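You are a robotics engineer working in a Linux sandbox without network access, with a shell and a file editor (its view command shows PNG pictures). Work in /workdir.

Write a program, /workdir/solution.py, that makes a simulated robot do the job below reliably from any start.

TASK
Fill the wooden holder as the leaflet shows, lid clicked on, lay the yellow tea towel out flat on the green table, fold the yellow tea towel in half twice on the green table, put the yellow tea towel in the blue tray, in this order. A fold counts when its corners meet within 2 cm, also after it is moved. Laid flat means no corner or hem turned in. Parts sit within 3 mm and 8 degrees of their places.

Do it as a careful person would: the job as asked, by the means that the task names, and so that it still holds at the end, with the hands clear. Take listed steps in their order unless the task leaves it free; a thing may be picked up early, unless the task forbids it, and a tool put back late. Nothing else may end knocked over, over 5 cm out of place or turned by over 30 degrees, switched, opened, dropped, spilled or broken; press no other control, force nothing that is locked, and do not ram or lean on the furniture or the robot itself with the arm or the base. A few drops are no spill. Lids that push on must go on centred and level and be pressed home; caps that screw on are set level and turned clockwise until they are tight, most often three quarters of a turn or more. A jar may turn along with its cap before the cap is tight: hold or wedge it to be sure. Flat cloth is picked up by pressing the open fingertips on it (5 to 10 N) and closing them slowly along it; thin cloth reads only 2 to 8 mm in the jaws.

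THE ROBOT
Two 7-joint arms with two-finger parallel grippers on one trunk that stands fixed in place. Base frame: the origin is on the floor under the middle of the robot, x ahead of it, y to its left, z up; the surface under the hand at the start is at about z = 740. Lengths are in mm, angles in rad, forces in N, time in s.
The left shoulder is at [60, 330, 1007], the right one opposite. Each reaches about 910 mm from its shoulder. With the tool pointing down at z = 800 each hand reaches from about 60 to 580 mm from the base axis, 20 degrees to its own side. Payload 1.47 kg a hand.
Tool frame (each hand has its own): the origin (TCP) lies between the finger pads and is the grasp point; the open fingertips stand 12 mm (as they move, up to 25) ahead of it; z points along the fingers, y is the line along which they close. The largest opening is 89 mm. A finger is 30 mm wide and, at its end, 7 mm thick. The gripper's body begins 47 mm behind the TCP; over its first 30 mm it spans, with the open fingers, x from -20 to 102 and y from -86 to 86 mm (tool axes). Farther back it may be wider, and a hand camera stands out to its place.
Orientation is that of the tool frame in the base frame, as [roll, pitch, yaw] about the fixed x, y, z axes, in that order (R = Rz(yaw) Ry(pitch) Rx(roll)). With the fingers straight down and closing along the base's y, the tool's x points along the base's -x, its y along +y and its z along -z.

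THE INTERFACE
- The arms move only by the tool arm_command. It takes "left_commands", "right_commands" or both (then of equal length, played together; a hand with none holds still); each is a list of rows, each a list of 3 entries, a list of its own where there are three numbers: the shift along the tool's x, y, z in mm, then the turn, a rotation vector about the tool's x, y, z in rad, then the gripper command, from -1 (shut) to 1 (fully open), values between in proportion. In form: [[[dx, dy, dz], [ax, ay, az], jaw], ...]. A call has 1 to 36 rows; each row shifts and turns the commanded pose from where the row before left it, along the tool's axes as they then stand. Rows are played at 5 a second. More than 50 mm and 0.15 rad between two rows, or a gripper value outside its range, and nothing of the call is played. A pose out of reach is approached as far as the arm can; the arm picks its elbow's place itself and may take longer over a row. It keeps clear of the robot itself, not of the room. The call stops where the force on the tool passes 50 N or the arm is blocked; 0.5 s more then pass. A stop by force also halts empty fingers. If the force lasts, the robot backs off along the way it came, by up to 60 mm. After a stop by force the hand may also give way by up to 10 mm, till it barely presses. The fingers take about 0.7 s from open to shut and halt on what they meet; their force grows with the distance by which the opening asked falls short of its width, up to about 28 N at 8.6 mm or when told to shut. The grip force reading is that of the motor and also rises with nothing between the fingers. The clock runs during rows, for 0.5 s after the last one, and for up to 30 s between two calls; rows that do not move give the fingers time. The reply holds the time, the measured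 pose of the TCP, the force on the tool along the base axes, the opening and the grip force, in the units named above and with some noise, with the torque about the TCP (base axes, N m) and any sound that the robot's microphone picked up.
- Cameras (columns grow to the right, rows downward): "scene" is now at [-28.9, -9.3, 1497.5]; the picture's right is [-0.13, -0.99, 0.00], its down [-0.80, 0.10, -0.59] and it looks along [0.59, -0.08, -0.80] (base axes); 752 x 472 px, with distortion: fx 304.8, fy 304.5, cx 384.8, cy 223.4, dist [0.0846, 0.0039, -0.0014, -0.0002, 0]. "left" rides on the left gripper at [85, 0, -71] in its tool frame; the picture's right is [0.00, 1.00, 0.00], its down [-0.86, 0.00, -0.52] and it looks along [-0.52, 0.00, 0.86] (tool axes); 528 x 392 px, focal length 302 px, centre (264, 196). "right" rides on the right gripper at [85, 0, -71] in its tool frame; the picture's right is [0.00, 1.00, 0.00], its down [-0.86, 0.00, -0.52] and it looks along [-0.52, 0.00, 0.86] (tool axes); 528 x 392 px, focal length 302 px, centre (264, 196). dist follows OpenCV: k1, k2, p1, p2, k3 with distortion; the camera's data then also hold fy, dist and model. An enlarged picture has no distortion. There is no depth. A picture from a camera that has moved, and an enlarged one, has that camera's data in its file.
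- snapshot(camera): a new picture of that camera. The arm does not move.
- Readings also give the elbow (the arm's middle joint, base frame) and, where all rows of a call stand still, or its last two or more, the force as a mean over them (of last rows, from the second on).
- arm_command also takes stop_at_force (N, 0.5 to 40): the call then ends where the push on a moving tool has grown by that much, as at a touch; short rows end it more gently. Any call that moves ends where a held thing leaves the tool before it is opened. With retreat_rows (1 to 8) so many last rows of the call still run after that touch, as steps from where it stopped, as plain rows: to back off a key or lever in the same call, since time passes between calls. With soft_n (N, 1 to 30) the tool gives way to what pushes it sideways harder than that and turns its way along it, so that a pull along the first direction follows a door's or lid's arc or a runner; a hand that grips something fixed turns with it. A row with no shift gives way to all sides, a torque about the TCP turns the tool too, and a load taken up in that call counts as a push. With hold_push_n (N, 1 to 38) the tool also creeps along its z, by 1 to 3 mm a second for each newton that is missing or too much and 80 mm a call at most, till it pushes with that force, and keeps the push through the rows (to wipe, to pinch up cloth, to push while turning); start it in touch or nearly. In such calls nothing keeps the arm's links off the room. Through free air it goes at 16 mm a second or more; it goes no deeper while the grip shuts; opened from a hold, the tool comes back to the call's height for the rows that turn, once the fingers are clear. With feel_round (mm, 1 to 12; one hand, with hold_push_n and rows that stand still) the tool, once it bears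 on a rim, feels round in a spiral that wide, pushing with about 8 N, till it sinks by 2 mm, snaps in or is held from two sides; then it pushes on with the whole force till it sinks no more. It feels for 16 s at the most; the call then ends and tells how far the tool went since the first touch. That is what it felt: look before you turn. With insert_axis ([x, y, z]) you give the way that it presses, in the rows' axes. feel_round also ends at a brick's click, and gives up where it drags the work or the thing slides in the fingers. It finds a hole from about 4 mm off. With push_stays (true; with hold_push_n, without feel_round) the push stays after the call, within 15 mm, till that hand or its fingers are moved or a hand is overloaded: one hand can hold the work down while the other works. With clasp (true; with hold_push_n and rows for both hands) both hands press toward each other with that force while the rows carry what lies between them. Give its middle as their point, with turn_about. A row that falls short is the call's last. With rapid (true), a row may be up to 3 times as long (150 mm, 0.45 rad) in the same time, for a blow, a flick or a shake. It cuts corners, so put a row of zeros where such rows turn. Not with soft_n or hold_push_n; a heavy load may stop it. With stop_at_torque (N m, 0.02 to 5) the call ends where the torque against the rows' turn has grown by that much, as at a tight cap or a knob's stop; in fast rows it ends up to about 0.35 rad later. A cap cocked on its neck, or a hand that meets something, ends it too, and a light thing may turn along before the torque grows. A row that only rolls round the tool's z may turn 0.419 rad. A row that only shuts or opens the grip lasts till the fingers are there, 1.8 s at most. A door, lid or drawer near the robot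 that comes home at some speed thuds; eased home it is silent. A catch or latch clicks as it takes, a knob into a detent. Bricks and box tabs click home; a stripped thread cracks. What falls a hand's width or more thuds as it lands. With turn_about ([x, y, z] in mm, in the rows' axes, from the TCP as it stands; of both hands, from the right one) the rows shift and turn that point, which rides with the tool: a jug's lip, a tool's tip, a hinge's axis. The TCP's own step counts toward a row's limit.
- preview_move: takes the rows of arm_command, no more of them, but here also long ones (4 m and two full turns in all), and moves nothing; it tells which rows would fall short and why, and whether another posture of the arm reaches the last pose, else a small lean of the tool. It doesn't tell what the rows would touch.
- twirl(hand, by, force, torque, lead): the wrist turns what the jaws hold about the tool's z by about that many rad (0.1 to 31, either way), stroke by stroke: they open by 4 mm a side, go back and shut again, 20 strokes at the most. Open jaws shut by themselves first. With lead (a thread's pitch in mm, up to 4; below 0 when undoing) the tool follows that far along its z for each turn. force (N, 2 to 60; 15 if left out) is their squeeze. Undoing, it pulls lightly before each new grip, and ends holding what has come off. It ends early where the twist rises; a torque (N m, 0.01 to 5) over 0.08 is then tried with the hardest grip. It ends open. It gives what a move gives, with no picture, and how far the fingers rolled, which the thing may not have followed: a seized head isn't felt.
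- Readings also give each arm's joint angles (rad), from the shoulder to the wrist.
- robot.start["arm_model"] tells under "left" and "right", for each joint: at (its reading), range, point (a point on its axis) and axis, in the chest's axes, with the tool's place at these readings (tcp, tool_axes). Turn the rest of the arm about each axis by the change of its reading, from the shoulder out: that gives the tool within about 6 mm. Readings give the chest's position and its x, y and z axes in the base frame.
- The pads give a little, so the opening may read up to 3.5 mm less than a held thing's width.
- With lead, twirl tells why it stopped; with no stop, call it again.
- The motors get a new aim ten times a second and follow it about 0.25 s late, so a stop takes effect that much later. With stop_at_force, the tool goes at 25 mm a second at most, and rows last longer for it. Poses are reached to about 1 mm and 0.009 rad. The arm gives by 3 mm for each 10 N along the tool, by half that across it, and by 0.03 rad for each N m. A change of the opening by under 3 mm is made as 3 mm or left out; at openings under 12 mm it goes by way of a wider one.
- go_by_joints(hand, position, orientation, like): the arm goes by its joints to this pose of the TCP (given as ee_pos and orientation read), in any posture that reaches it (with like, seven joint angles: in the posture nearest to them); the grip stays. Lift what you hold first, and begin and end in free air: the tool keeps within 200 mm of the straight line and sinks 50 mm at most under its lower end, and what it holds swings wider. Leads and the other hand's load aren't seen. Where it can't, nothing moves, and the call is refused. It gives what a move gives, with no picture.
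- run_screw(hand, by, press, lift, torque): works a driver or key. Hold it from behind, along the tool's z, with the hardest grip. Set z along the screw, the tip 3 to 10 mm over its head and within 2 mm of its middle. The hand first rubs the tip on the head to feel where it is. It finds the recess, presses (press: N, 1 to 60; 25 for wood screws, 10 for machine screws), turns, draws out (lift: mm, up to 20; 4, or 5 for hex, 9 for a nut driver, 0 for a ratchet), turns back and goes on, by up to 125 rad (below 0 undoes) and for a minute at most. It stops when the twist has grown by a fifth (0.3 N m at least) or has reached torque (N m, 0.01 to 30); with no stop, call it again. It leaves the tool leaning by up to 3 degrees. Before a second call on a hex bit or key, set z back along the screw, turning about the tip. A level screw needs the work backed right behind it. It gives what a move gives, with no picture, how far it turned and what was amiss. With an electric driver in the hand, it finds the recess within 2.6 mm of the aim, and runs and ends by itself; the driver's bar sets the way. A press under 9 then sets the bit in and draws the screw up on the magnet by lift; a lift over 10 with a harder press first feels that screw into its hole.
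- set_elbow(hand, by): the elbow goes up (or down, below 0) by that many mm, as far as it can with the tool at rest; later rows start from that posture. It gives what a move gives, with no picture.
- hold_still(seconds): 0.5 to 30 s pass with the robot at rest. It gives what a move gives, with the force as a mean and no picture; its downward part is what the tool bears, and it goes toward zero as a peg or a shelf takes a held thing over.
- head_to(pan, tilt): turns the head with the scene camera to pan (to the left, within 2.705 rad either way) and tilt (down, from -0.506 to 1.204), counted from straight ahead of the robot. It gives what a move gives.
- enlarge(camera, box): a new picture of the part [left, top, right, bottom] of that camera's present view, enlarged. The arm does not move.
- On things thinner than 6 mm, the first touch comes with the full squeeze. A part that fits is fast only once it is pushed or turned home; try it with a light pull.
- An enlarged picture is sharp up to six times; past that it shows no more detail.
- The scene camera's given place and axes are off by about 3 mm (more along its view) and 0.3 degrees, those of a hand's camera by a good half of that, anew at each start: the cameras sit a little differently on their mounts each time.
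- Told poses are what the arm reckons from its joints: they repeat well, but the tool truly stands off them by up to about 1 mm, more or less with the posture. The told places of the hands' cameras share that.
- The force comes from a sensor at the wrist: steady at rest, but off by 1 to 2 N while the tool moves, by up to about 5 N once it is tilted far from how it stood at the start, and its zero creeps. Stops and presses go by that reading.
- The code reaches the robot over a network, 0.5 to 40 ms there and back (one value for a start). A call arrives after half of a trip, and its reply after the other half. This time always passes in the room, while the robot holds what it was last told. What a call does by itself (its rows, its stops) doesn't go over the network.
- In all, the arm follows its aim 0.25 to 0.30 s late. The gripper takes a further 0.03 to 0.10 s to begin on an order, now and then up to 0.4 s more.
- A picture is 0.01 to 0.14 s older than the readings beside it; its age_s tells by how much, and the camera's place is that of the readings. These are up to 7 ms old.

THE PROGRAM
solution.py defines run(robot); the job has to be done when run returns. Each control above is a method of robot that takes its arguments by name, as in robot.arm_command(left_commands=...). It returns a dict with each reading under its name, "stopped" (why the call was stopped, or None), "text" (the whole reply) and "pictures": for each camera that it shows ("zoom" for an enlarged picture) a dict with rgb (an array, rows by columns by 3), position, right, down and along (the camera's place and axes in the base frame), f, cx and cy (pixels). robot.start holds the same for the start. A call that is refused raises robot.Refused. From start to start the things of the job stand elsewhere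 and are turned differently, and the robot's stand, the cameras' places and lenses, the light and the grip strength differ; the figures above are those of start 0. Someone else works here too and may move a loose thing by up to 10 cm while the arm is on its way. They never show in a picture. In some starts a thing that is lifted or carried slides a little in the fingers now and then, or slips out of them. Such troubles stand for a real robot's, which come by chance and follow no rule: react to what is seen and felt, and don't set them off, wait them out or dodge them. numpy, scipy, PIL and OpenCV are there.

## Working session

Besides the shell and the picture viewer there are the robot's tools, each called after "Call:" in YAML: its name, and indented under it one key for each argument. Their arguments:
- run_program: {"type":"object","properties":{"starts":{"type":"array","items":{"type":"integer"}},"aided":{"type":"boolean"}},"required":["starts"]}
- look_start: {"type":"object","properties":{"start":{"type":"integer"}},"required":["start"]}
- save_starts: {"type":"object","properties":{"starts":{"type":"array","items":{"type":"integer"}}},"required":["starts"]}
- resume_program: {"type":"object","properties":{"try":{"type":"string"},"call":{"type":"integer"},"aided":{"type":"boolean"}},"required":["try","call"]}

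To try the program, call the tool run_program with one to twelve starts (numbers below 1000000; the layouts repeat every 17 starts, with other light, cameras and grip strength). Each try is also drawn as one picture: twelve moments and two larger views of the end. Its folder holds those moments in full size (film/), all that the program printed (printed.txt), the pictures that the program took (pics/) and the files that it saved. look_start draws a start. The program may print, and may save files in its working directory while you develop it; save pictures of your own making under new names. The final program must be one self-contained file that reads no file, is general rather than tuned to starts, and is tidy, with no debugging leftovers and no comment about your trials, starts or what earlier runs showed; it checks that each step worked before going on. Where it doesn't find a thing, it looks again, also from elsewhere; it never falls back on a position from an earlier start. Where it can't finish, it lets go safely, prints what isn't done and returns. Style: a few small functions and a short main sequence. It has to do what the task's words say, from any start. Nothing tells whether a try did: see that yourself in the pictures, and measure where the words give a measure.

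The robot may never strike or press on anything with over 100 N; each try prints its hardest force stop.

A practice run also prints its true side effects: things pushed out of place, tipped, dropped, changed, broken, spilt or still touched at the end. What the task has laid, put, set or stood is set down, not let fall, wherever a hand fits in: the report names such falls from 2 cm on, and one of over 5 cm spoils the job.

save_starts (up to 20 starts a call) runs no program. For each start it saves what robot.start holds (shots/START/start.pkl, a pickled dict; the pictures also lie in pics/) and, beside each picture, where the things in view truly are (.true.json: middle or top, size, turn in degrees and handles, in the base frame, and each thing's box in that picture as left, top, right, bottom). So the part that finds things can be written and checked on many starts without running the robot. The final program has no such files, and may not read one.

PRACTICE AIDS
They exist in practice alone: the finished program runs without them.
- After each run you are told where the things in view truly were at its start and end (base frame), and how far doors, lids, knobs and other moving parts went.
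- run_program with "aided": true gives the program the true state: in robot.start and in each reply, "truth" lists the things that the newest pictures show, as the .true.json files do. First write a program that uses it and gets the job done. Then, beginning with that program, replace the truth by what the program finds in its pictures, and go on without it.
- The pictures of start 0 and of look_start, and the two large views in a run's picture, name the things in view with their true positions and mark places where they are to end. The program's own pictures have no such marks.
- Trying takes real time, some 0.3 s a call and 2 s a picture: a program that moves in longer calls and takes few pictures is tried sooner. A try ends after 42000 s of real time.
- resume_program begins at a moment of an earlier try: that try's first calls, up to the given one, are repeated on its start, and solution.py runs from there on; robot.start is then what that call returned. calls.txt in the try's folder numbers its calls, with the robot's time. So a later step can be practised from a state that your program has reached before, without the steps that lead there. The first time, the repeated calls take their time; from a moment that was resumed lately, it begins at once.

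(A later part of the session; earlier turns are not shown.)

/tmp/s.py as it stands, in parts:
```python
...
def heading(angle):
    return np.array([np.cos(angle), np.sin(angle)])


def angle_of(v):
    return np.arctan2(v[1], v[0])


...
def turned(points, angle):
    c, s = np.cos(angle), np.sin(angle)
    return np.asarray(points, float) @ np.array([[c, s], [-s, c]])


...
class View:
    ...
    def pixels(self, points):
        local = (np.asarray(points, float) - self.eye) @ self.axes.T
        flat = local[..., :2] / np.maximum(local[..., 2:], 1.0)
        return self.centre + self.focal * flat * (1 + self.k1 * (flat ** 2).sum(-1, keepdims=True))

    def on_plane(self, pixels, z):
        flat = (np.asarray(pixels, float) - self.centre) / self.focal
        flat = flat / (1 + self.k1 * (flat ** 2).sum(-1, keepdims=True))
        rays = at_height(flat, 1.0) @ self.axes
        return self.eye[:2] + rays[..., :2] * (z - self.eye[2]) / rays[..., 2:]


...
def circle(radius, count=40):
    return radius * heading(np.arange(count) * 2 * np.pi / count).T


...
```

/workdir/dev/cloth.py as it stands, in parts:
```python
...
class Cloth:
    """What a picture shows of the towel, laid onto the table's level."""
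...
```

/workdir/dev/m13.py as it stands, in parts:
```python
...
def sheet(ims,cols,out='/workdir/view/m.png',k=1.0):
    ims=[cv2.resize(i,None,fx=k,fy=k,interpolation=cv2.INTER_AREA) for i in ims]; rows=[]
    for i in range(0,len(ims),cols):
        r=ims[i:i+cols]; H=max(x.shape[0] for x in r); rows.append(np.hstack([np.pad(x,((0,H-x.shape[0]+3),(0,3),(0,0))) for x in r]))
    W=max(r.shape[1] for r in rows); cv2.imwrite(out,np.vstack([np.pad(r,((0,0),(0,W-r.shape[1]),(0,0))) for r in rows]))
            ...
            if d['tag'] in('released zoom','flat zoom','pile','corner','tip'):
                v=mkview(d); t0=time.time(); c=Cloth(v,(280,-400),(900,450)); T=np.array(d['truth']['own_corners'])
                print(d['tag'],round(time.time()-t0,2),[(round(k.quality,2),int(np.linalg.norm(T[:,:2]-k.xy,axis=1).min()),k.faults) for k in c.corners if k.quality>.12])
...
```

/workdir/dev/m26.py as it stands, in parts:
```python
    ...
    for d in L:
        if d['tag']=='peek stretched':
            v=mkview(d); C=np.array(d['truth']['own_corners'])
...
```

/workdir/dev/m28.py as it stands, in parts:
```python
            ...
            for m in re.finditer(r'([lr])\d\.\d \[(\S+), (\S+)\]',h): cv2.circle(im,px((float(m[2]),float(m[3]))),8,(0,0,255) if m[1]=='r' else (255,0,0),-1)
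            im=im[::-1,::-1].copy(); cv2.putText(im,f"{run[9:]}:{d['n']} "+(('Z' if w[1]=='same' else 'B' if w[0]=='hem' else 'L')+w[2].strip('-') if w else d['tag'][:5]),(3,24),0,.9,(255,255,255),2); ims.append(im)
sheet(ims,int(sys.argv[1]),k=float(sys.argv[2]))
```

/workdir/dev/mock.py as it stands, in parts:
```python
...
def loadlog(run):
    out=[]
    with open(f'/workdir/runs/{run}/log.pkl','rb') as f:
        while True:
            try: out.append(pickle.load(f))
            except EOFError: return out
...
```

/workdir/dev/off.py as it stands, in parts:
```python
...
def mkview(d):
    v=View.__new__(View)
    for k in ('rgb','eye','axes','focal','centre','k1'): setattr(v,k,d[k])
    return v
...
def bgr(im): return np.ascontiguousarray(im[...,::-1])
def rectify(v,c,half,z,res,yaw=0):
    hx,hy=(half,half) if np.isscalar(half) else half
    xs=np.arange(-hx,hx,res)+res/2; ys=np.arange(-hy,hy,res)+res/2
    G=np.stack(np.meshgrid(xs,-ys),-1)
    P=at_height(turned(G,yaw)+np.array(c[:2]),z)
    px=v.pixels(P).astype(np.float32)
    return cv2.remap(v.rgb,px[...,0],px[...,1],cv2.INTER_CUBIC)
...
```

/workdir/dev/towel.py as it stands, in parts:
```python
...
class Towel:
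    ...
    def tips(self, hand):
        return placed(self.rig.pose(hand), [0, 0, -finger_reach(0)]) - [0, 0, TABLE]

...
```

View /workdir/view/m.png

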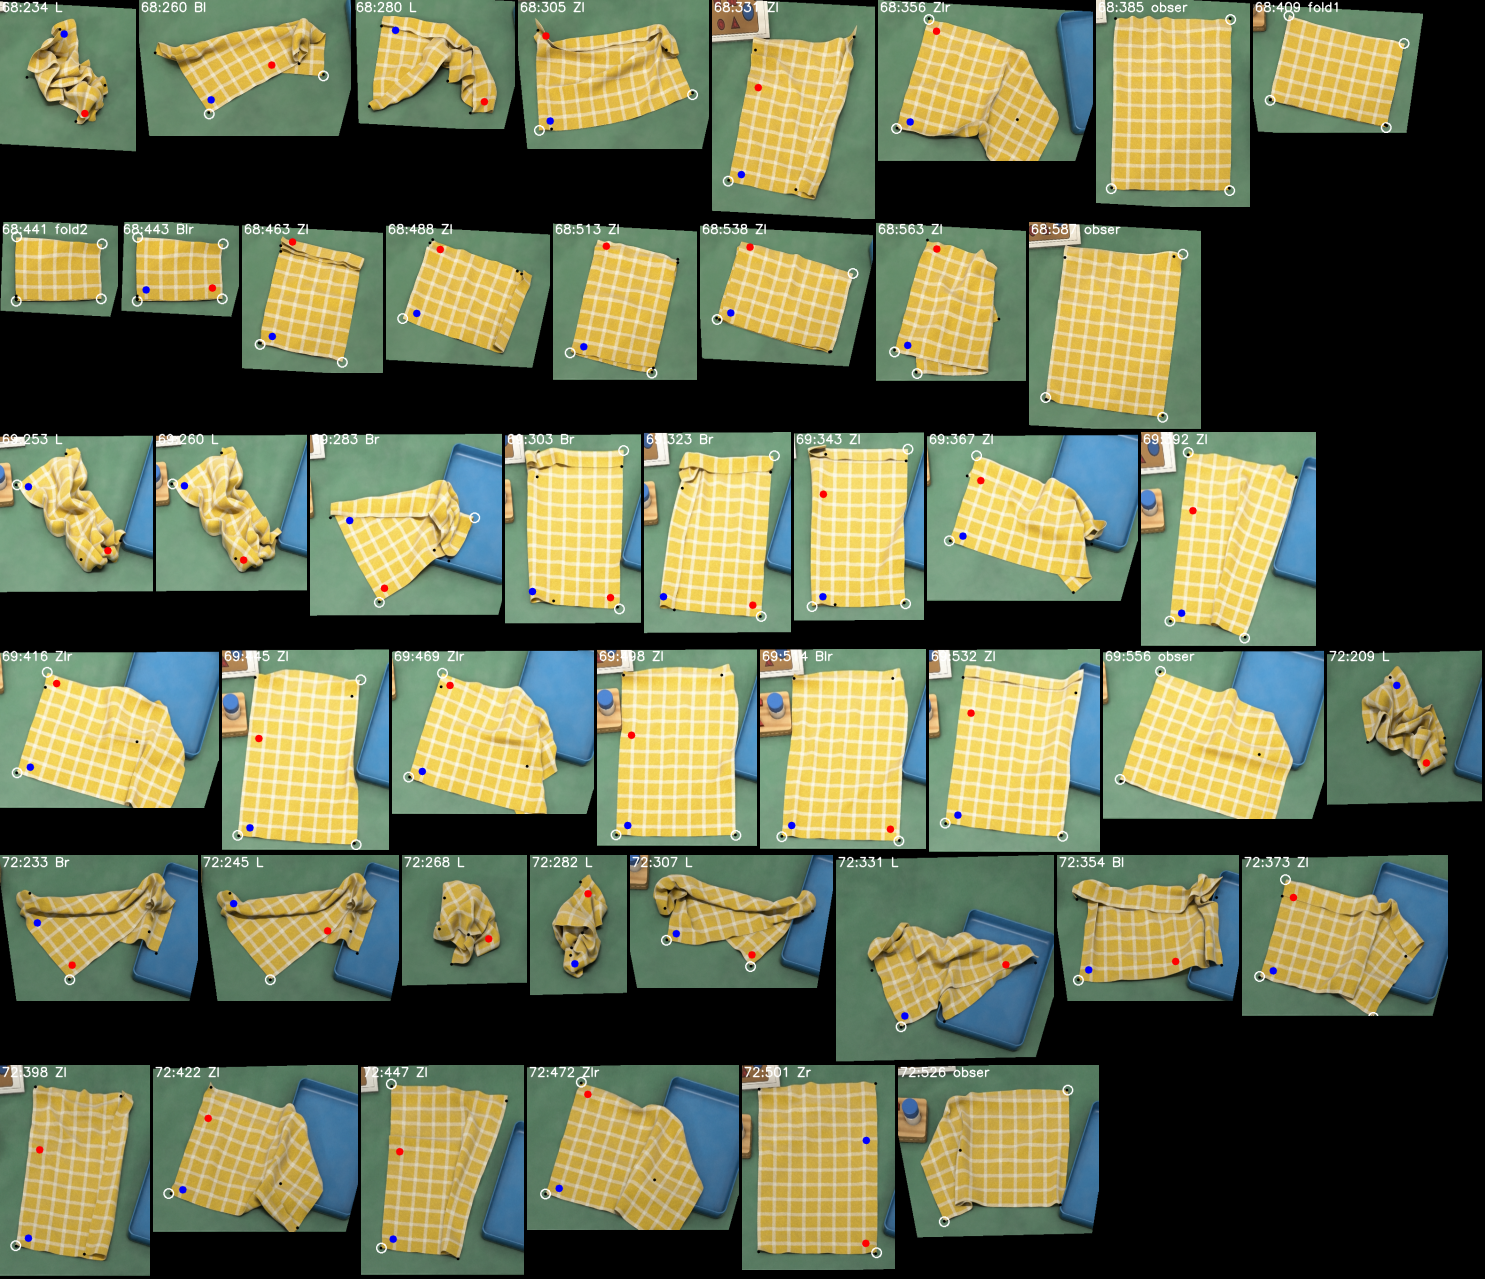

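```bash
cd /workdir/dev; cat > m29.py <<'EOF'
from m13 import *
# usage: m29.py prefix : far hem after release and after smoothing
ims=[]
for run in sorted(glob.glob(f'/workdir/runs/{sys.argv[1]}*')):
    run=os.path.basename(run); L=[d for d in loadlog(run) if 'rgb' in d]
    for i,d in enumerate(L):
        if d['tag']=='close released':
            nxt=next((e for e in L[i:] if 'low' in e),None)
            if nxt is None: continue
            c=Cloth(mkview(nxt),nxt['low'],nxt['high']); T=c.tips(); mid=T[2:].mean(0); a=angle_of(T[2]-T[3]); row=[]
            for e in (d,nxt):
                v=mkview(e); im=bgr(rectify(v,mid-35*heading(a+np.pi/2),(185,70),742,1.0,a))
                for p in e['truth']['own_corners']:
                    q=turned(v.on_plane(v.pixels(np.array(p,float)),742)-(mid-35*heading(a+np.pi/2)),-a); cv2.circle(im,(int(q[0]+185),int(70-q[1])),3,(0,0,255),-1)
                    if abs(q[1])<70: cv2.putText(im,str(int(p[2]-740)),(int(q[0]+175),int(88-q[1])),0,.45,(255,0,0),1)
                cv2.putText(im,f"{run[9:]}:{e['n']} {e['truth']['lies_open']}",(3,135),0,.5,(255,255,255),2); row.append(im)
            ims.append(np.hstack(row))
sheet(ims,2,k=1.0)
EOF
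python3 m29.py 034; grep -h -A8 "LAST\|released" /workdir/runs/034_start69/notes.txt | cut -c1-260 | head -14;  grep -h "NOT DOWN\|EMPTY" /workdir/runs/034*/notes.txt | cut -c1-200
```

```text
[431 811s]   released [[347, 164, 741], [327, -144, 754], [712, -137, 741], [774, 118, 741]] open 0.88 top 770.0 sides [309. 385. 262. 429.] diag [473. 518.]
[432 811s] SMOOTH ['left', 'right']
[445 835s] OBSERVE area 133 [307. 431. 277. 442.] [0.65, 0.58, 0.48, 0.08] [[351, 163, 741], [331, -145, 754], [722, -139, 741], [773, 119, 741]] open 0.91 top 765.0 sides [309. 391. 263. 424.] diag [478. 515.]
[445 835s] HOLD hem same l 7.66 l1.0 [373.0, 133.0] miss 37 r1.0 [610.0, 109.0] miss 163 [-0.11  0.4  -0.05] [-0.  0.  0.]
[453 867s] PINCHED left+right 40 0 8 ok [3.7, 2.2] [2.2, 2.2] [-0.11  0.4  -0.05] [ 0. -0. -0.]
[455 875s]   stretched 223.26 305 [[457, 69, 1203], [457, 70, 951], [471, -198, 896], [479, -202, 1055]] open 0.11 top 1229.0 sides [252. 274. 159. 310.] diag [407. 292.]
[457 886s]    release at [array([642.89,  -0.72,  43.45]), array([ 586.34, -218.03,   41.75])]
[459 889s] SMOOTH ['left']
[469 906s] OBSERVE area 104 [377. 269. 293. 284.] [0.5, 0.43, 0.2, 0.16, 0.1] [[652, 19, 741], [413, 102, 753], [285, -206, 717], [441, -210, 741]] open 0.7 top 781.0 sides [253. 335. 158. 311.] diag [431. 313.]
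--
[484 954s]   released [[749, -112, 747], [764, 129, 746], [338, 153, 744], [341, -165, 742]] open 0.89 top 772.0 sides [241. 427. 318. 411.] diag [489. 515.]
[485 954s] SMOOTH ['left', 'right']
[498 980s] OBSERVE area 141 [315. 452. 289. 440.] [0.71, 0.66, 0.19, 0.1, 0.03] [[767, -127, 741], [768, 135, 752], [342, 154, 744], [343, -163, 742]] open 0.95 top 769.0 sides [262. 426. 317. 426.] diag [510. 519.]
[498 980s] HOLD hem same l 7.42 l1.0 [367.0, 123.0] miss 39 r1.0 [608.0, 113.0] miss 161 [-0.03  0.4  -0.01] [0.2  0.05 0.01]
[256 306s] NOT DOWN [np.float64(26.789999999999964)]
[506 1007s] PINCHED left+right 40 0 8 EMPTY [3.3, 0.0] [3.0, 0.0] [-0.03  0.4  -0.01] [0.19 0.05 0.01]
[47 62s] EMPTY 42.5
[239 341s] NOT DOWN [np.float64(2.25), np.float64(19.549999999999955)]
[249 331s] NOT DOWN [np.float64(4.25), np.float64(26.149999999999977)]
[265 394s] PINCHED left+right 40 0 8 EMPTY [0.8, 2.5] [0.4, 2.5] [ 0.27 -0.   -0.  ] [0.51 0.35 0.2 ]
[306 488s] PINCHED left+right 40 0 8 EMPTY [2.9, 0.0] [2.5, 0.0] [-0.07  0.4  -0.02] [0.62 0.37 0.27]
[323 535s] NOT DOWN [np.float64(24.25), np.float64(19.850000000000023)]
[229 273s] PINCHED left 56 0 8 EMPTY [0.0] [0.0] [-0.71 -0.    0.  ]
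[449 822s] PINCHED left+right 40 0 8 EMPTY [2.3, 0.0] [2.3, 0.0] [-0.33  0.38 -0.13] [-0.28  0.    0.  ]
[327 581s] NOT DOWN [np.float64(23.949999999999932), np.float64(27.75)]
[225 278s] PINCHED left 46 0 8 EMPTY [0.0] [0.0] [-0.58  0.   -0.  ]
[272 418s] PINCHED left+right 40 0 8 EMPTY [4.6, 5.3] [0.0, 2.3] [-0.54  0.35 -0.21] [-0.37  0.    0.  ]
[375 691s] PINCHED right+left 40 0 8 EMPTY [2.7, 0.0] [2.3, 0.0] [0.03 0.4  0.  ] [-0.03  0.55 -0.02]
```

View /workdir/view/m.png

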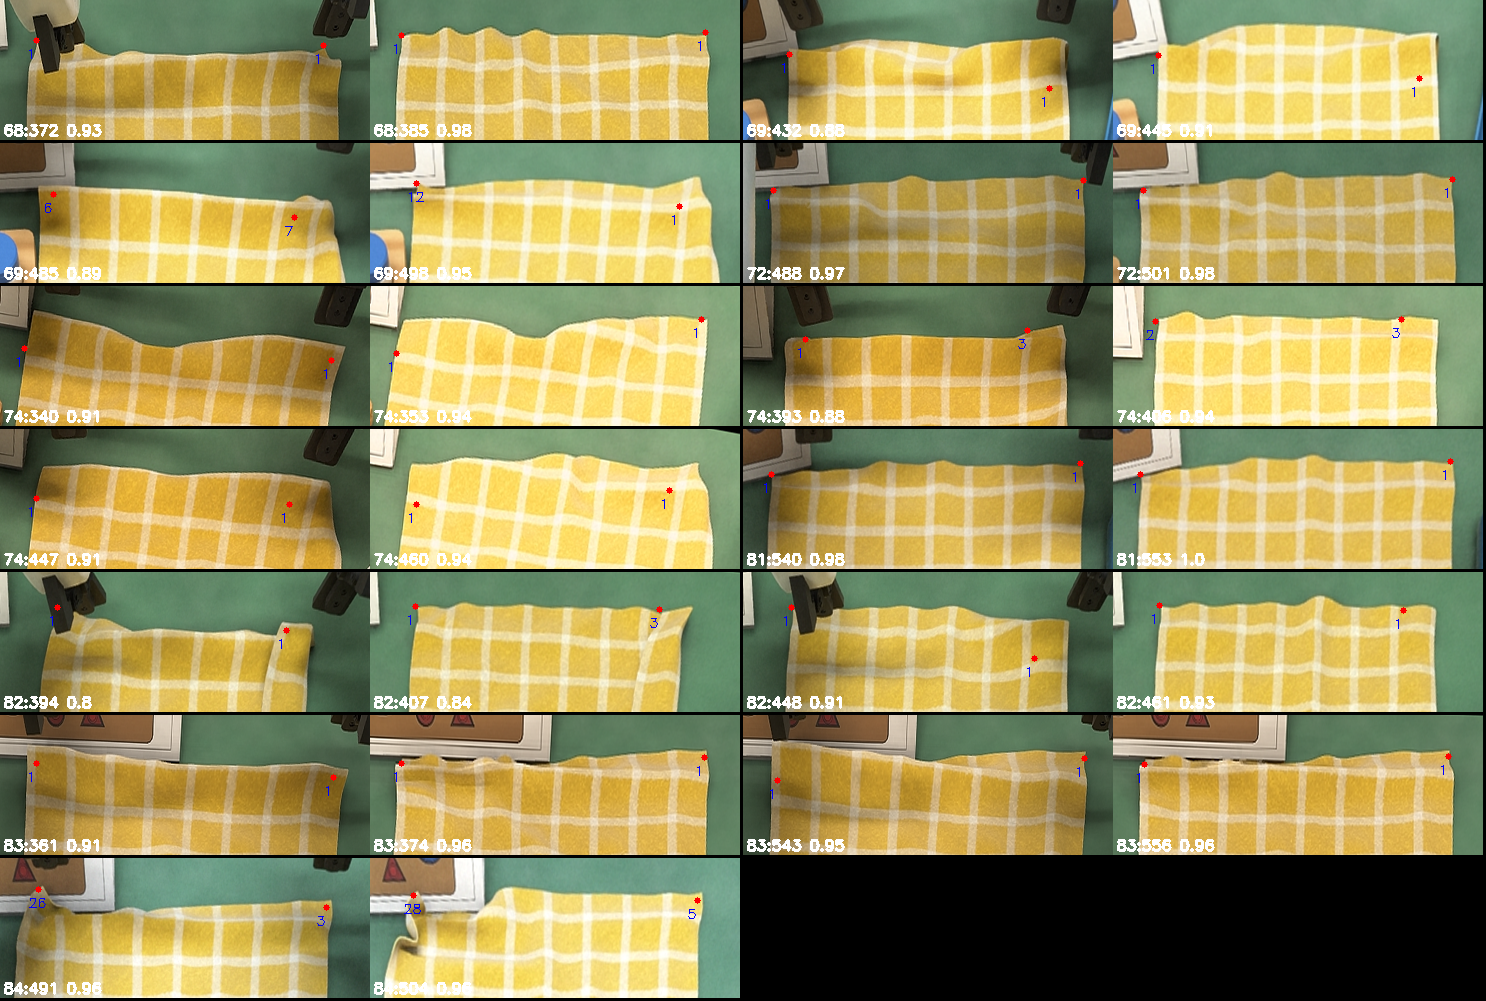

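```bash
cd /workdir/dev; grep -h "HOLD hem flip lr" /workdir/runs/034*/notes.txt | sed -E 's/.*l1.0 (\[[^]]*\]) miss ([0-9]+) r1.0 (\[[^]]*\]) miss ([0-9]+).*/\2,\4/' | tr '\n' ' '; echo; cat > m30.py <<'EOF'
from m13 import *
import re
ims=[]
for run in sorted(glob.glob('/workdir/runs/034*')):
    txt=open(run+'/notes.txt').read(); run=os.path.basename(run)
    ns=[int(m[1]) for m in re.finditer(r'\[(\d+) \d+s\] HOLD hem flip lr',txt)]
    L=loadlog(run)
    for n in ns:
        d=next((d for d in L if d['tag']=='peek stretched' and n<d['n']<n+14),None)
        if d is None: continue
        C=np.array(d['truth']['own_corners']); C=C[np.argsort(C[:,2])]; v=mkview(d)
        print(run,d['n'],'low',(C[:2]-C[2:].mean(0)).round().tolist(),'top',C[2:,2]-740)
        c=v.pixels(C[:2].mean(0)+[0,0,30]).astype(int); im=bgr(d['rgb'][c[1]-55:c[1]+35,c[0]-90:c[0]+90]); im=cv2.resize(im,None,fx=2,fy=2,interpolation=cv2.INTER_CUBIC)
        cv2.putText(im,f"{run[9:]}:{d['n']}",(3,18),0,.6,(0,0,255),2); ims.append(im)
sheet(ims,4)
EOF
python3 m30.py
```

```text
29,201 38,37 40,38 38,41 37,39 37,28 36,30 36,41 36,40 30,41 35,40 37,37 41,40 41,41 40,43 41,40 40,42 44,41 
034_start68 453 low [[-4.0, -1.0, -252.0], [28.0, 0.0, -248.0]] top [447. 460.]
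034_start69 524 low [[16.0, 146.0, -390.0], [-18.0, -130.0, -386.0]] top [453. 454.]
034_start77 440 low [[1.0, -140.0, -390.0], [27.0, 153.0, -384.0]] top [453. 454.]
034_start77 460 low [[14.0, -160.0, -393.0], [22.0, 142.0, -387.0]] top [454. 454.]
034_start77 481 low [[5.0, -148.0, -395.0], [26.0, 162.0, -394.0]] top [455. 457.]
034_start78 282 low [[38.0, 131.0, -385.0], [82.0, -108.0, -383.0]] top [450. 456.]
034_start78 405 low [[60.0, -45.0, -384.0], [-12.0, 87.0, -378.0]] top [459. 462.]
034_start78 445 low [[18.0, -146.0, -392.0], [-2.0, 141.0, -382.0]] top [452. 457.]
034_start78 485 low [[18.0, -151.0, -395.0], [-2.0, 150.0, -387.0]] top [452. 458.]
034_start78 504 low [[8.0, -139.0, -395.0], [34.0, 165.0, -391.0]] top [456. 456.]
034_start78 524 low [[19.0, -150.0, -394.0], [-3.0, 152.0, -388.0]] top [452. 458.]
034_start82 520 low [[-20.0, -142.0, -390.0], [-2.0, 144.0, -390.0]] top [453. 454.]
034_start83 310 low [[9.0, -149.0, -392.0], [16.0, 155.0, -390.0]] top [451. 452.]
034_start83 433 low [[-3.0, -152.0, -388.0], [2.0, 160.0, -388.0]] top [451. 454.]
034_start83 453 low [[26.0, 128.0, -388.0], [18.0, -178.0, -378.0]] top [446. 451.]
034_start83 473 low [[12.0, -150.0, -391.0], [18.0, 162.0, -391.0]] top [452. 454.]
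034_start83 492 low [[21.0, -157.0, -390.0], [31.0, 145.0, -390.0]] top [452. 453.]
034_start84 514 low [[50.0, 94.0, -396.0], [-0.0, -187.0, -394.0]] top [460. 477.]
```

View /workdir/view/m.png

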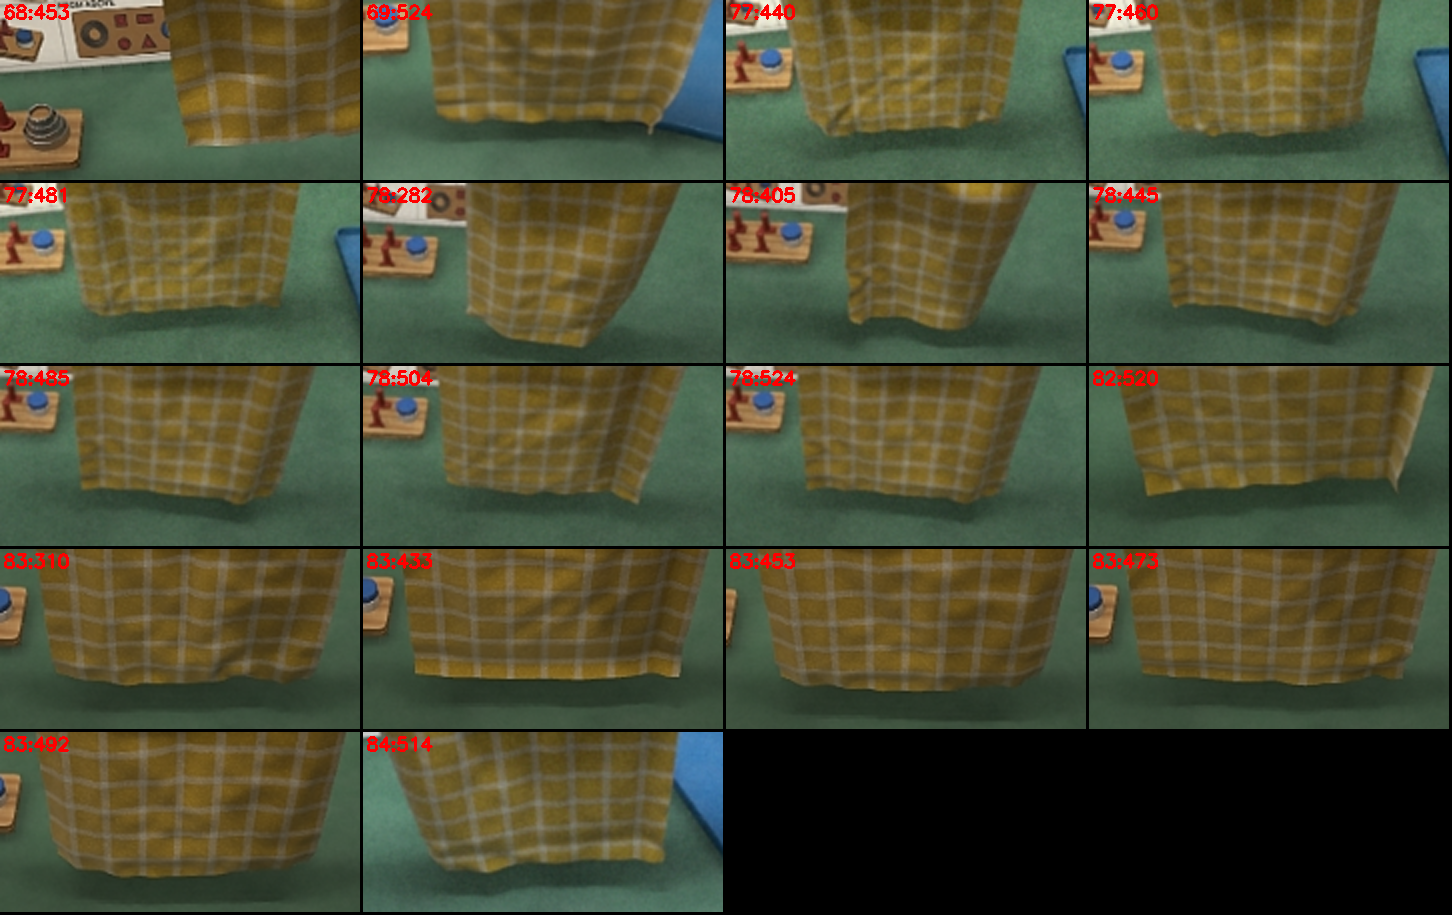

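```bash
cd /workdir/runs; grep -h -B1 "NOT DOWN" 034*/notes.txt | cut -c1-220; sed -n 318,325p 034_start78/calls.txt | cut -c1-260; echo; grep -h -B3 "ASTRAY" 034_start74/notes.txt 034_start72/notes.txt | cut -c1-300; echo; sed -n '/SLIPPED/,$p' 034_start71/notes.txt | cut -c1-330; echo; cut -c1-260 034_start80/notes.txt | head -40
```

```text
[253 298s] HOLD loose flip - 2.21 l0.6 [669.0, 99.0] miss 33 r0.0 [499.0, -112.0] miss 42
[256 306s] NOT DOWN [np.float64(26.789999999999964)]
--
[233 327s] HOLD hem flip r 2.71 r1.0 [549.0, 18.0] miss 38 l1.0 [661.0, 110.0] miss 81 [0.71 0.   0.  ] [0.57 0.   0.  ]
[239 341s] NOT DOWN [np.float64(2.25), np.float64(19.549999999999955)]
--
[243 318s] HOLD hem flip l 5.2 l1.0 [449.0, 56.0] miss 39 r1.0 [466.0, -202.0] miss 51 [-1.54  0.    0.  ] [-1.29  0.    0.  ]
[249 331s] NOT DOWN [np.float64(4.25), np.float64(26.149999999999977)]
--
[317 521s] HOLD hem flip l 4.29 l1.0 [658.0, 95.0] miss 34 r1.0 [633.0, -60.0] miss 103 [-1.67  0.    0.  ] [-1.69  0.    0.  ]
[323 535s] NOT DOWN [np.float64(24.25), np.float64(19.850000000000023)]
--
[321 566s] HOLD hem flip l 4.63 l1.0 [640.0, 80.0] miss 40 r1.0 [620.0, -70.0] miss 99 [-1.74  0.    0.  ] [-1.83  0.    0.  ]
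[327 581s] NOT DOWN [np.float64(23.949999999999932), np.float64(27.75)]
318 525.9 s arm_command
319 530.4 s arm_command
320 531.4 s arm_command
321 532.6 s arm_command
322 533.6 s arm_command
323 534.9 s arm_command
324 535.9 s arm_command
325 538.3 s go_by_joints

[218 258s] HOLD loose flip - 0.14 l0.1 [544.0, -40.0] miss 82 r0.1 [365.0, -138.0] miss 46
[223 270s] PINCHED right 56 0 8 ok [6.7] [4.8] [ 0.49 -0.   -0.  ]
[229 286s] PINCHED left 56 0 8 ok [3.2] [3.2] [ 0.67  0.01 -0.  ]
[230 294s] ASTRAY 31.36 {'left': array([ 16.02,  -1.38, -22.03,  -0.09,  -0.04,   0.01]), 'right': array([ -7.08,   1.02, -30.53,  -0.12,   0.05,   0.  ])} head pan, tilt: [-0.073, 1.0]
[230 294s] stopped None
[232 296s] ASTRAY 31.06 {'left': array([  9.12,   7.43, -13.8 ,  -0.05,  -0.02,  -0.07]), 'right': array([-11.28,  -1.59, -28.9 ,  -0.12,   0.07,   0.16])} head pan, tilt: [-0.073, 1.0]
--
[256 380s] PINCHED left 56 0 8 ok [2.9] [0.9] [1.04 0.   0.  ]
[258 389s] LOST [2.9, 0.0] stopped in row 6 (left hand): the force on the tool changed by as much as was asked; the commanded pose now lies on the row's line, as far along as the tool got
[258 389s]    release at [array([548.76, 104.26, 470.79])]
[260 392s] ASTRAY 27.81 {'left': array([ -0.5,  -0.3, -27.8,  -0. ,   0. ,  -0. ])} head pan, tilt: [0.023, 0.852]

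[35 45s] SLIPPED 38.7 [582.5 461.1] stopped in row 7 (left hand): the held thing left the tool; the commanded pose is now the measured one
[38 48s] holder [615.32 385.02 739.84   4.75   0.     0.  ] [615.57 386.45 739.35   4.75   0.     0.  ]
[39 48s] seated? medium ring [ 6.38 -4.97 13.84  0.    0.15  0.01] 0.4
[41 49s] fallen [606.28 461.28 738.07   3.67   0.01  -0.02] 0.6 [{'name': 'medium pastry ring', 'centre': [552.0, 428.0, 760.0], 'size': [49.0, 49.0, 16.0], 'yaw': 72.0, 'tilt': 33, 'foot_top_z': [735.0, 784.0]}]
[43 52s] fallen [614.05 459.6  762.98   0.     0.14  -0.08] 0.56 [{'name': 'medium pastry ring', 'centre': [552.0, 428.0, 760.0], 'size': [49.0, 49.0, 16.0], 'yaw': 72.0, 'tilt': 33, 'foot_top_z': [735.0, 784.0]}]
[47 62s] EMPTY 42.5
[51 67s] nothing at [614.05 459.6 ] medium ring
[53 69s] nothing at [539.76 177.75] medium ring
[66 85s] TROUBLE the medium ring is nowhere to be seen

[7 12s] holder [620.24 411.78 727.08   4.68   0.     0.  ] [620.85 408.13 737.71   4.67   0.     0.  ]
[10 14s] inspect large ring [600.68 166.31 738.13   0.  ] 0.78
[12 16s] pregrasp [0.33 0.16 0.   0.  ] 0.53 [-0.29  0.    0.  ]
[17 24s] SLIPPED 47.9 [609.7 291.6] stopped in row 7 (left hand): the held thing left the tool; the commanded pose is now the measured one
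[20 25s] fallen [608.55 257.23 739.01   0.     0.01  -0.04] 0.62 [{'name': 'large pastry ring', 'centre': [609.0, 257.0, 748.0], 'size': [58.0, 58.0, 16.0], 'yaw': -28.0, 'tilt': 0, 'foot_top_z': [740.0, 756.0]}]
[22 28s] fallen [607.45 257.27 738.01   1.57  -0.03  -0.04] 0.81 [{'name': 'large pastry ring', 'centre': [609.0, 257.0, 748.0], 'size': [58.0, 58.0, 16.0], 'yaw': -28.0, 'tilt': 0, 'foot_top_z': [740.0, 756.0]}]
[25 31s] inspect large ring [608.17 257.75 738.14   0.  ] 0.86
[27 33s] pregrasp [-0.14  0.12  0.    0.  ] 0.66 [-0.13  0.    0.  ]
[28 34s] BUMP
[32 37s] inspect large ring [608.02 257.71 738.37   0.  ] 0.84
[34 38s] pregrasp [-0.16  0.14  0.    0.  ] 0.69 [-0.13  0.    0.  ]
[35 40s] BUMP
[39 42s] inspect large ring [608.1  257.78 738.45   0.  ] 0.86
[41 44s] pregrasp [-0.47  0.12  0.    0.  ] 0.7 [-0.13  0.    0.  ]
[42 46s] BUMP
[46 48s] inspect large ring [607.91 258.07 738.33   0.  ] 0.85
[48 50s] pregrasp [-0.04 -0.14  0.    0.  ] 0.68 [-0.13  0.    0.  ]
[49 51s] BUMP
[53 53s] inspect large ring [607.82 257.88 738.21   0.  ] 0.87
[55 55s] pregrasp [0.24 0.09 0.   0.  ] 0.73 [-0.13  0.    0.  ]
[56 57s] BUMP
[60 59s] inspect large ring [608.01 257.75 738.23   0.  ] 0.86
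[62 60s] pregrasp [0.18 0.13 0.   0.  ] 0.72 [-0.13  0.    0.  ]
[63 62s] BUMP
[67 64s] inspect large ring [608.17 257.97 738.11   0.  ] 0.86
[69 66s] pregrasp [-0.18 -0.16  0.    0.  ] 0.72 [-0.13  0.    0.  ]
[70 68s] BUMP
[70 68s] TROUBLE the large ring is not in the holder
```

```bash
cd /workdir; ls dev; wc -l dev/*.py | tail -50; cat dev/build.sh; cat dev/e5.py
```

```text
base.py
build.sh
cloth.py
cloth0.py
cloth4.py
dbg.py
e1.py
e10.py
e11.py
e12.py
e13.py
e14.py
e15.py
e16.py
e2.py
e3.py
e4.py
e5.py
e6.py
e7.py
e8.py
e9.py
edit.py
explib.py
fit.py
holder.py
holder0.py
kin.py
m1.py
m10.py
m11.py
m12.py
m13.py
m14.py
m15.py
m16.py
m17.py
m18.py
m19.py
m2.py
m20.py
m21.py
m22.py
m23.py
m24.py
m25.py
m26.py
m27.py
m28.py
m29.py
m3.py
m30.py
m4.py
m5.py
m6.py
m7.py
m8.py
m9.py
mock.py
mont.py
off.py
parts.py
towel.py
towel0.py
towel1.py
towel2.py
towel3.py
towel4.py
var.sh
    22 dev/e7.py
    40 dev/e8.py
    47 dev/e9.py
     4 dev/edit.py
    74 dev/explib.py
   103 dev/fit.py
   364 dev/holder.py
   347 dev/holder0.py
    34 dev/kin.py
    29 dev/m1.py
    43 dev/m10.py
     9 dev/m11.py
    23 dev/m12.py
    31 dev/m13.py
     8 dev/m14.py
    10 dev/m15.py
    17 dev/m16.py
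    19 dev/m17.py
    17 dev/m18.py
    11 dev/m19.py
    51 dev/m2.py
    19 dev/m20.py
    19 dev/m21.py
     6 dev/m22.py
    22 dev/m23.py
    14 dev/m24.py
    17 dev/m25.py
    29 dev/m26.py
    23 dev/m27.py
    20 dev/m28.py
    18 dev/m29.py
    20 dev/m3.py
    15 dev/m30.py
    36 dev/m4.py
    10 dev/m5.py
     9 dev/m6.py
     5 dev/m7.py
    15 dev/m8.py
    28 dev/m9.py
    38 dev/mock.py
    16 dev/mont.py
    36 dev/off.py
   247 dev/parts.py
   511 dev/towel.py
   324 dev/towel0.py
   369 dev/towel1.py
   382 dev/towel2.py
   450 dev/towel3.py
   515 dev/towel4.py
  5634 total
cd /workdir/dev; cat base.py fit.py parts.py holder.py cloth.py towel.py dbg.py $1 > ../solution.py; python3 -m py_compile ../solution.py
def run(robot):
    robot = Tap(robot); rig = Rig(robot)
    rig.park('right'); rig.park('left')
    table = find_table(rig.view('scene'))
    f = Filling(rig, table)
    try:
        f.fill()
    except Trouble as e:
        note('TROUBLE', e); print(e); return
    note('PART1 DONE real', time.time()-robot.t0, 'scene error', rig.scene_error, 'holder', f.holder)
    rig.park('left')
    table = find_table(rig.view('scene'))
    t = Towel(rig, table, f.holder)
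    TRY['limit'] = robot.t + 800
    try:
        t.tidy()
    except Trouble as e:
        note('TROUBLE', e); print(e)
    note('real', time.time()-robot.t0)
```

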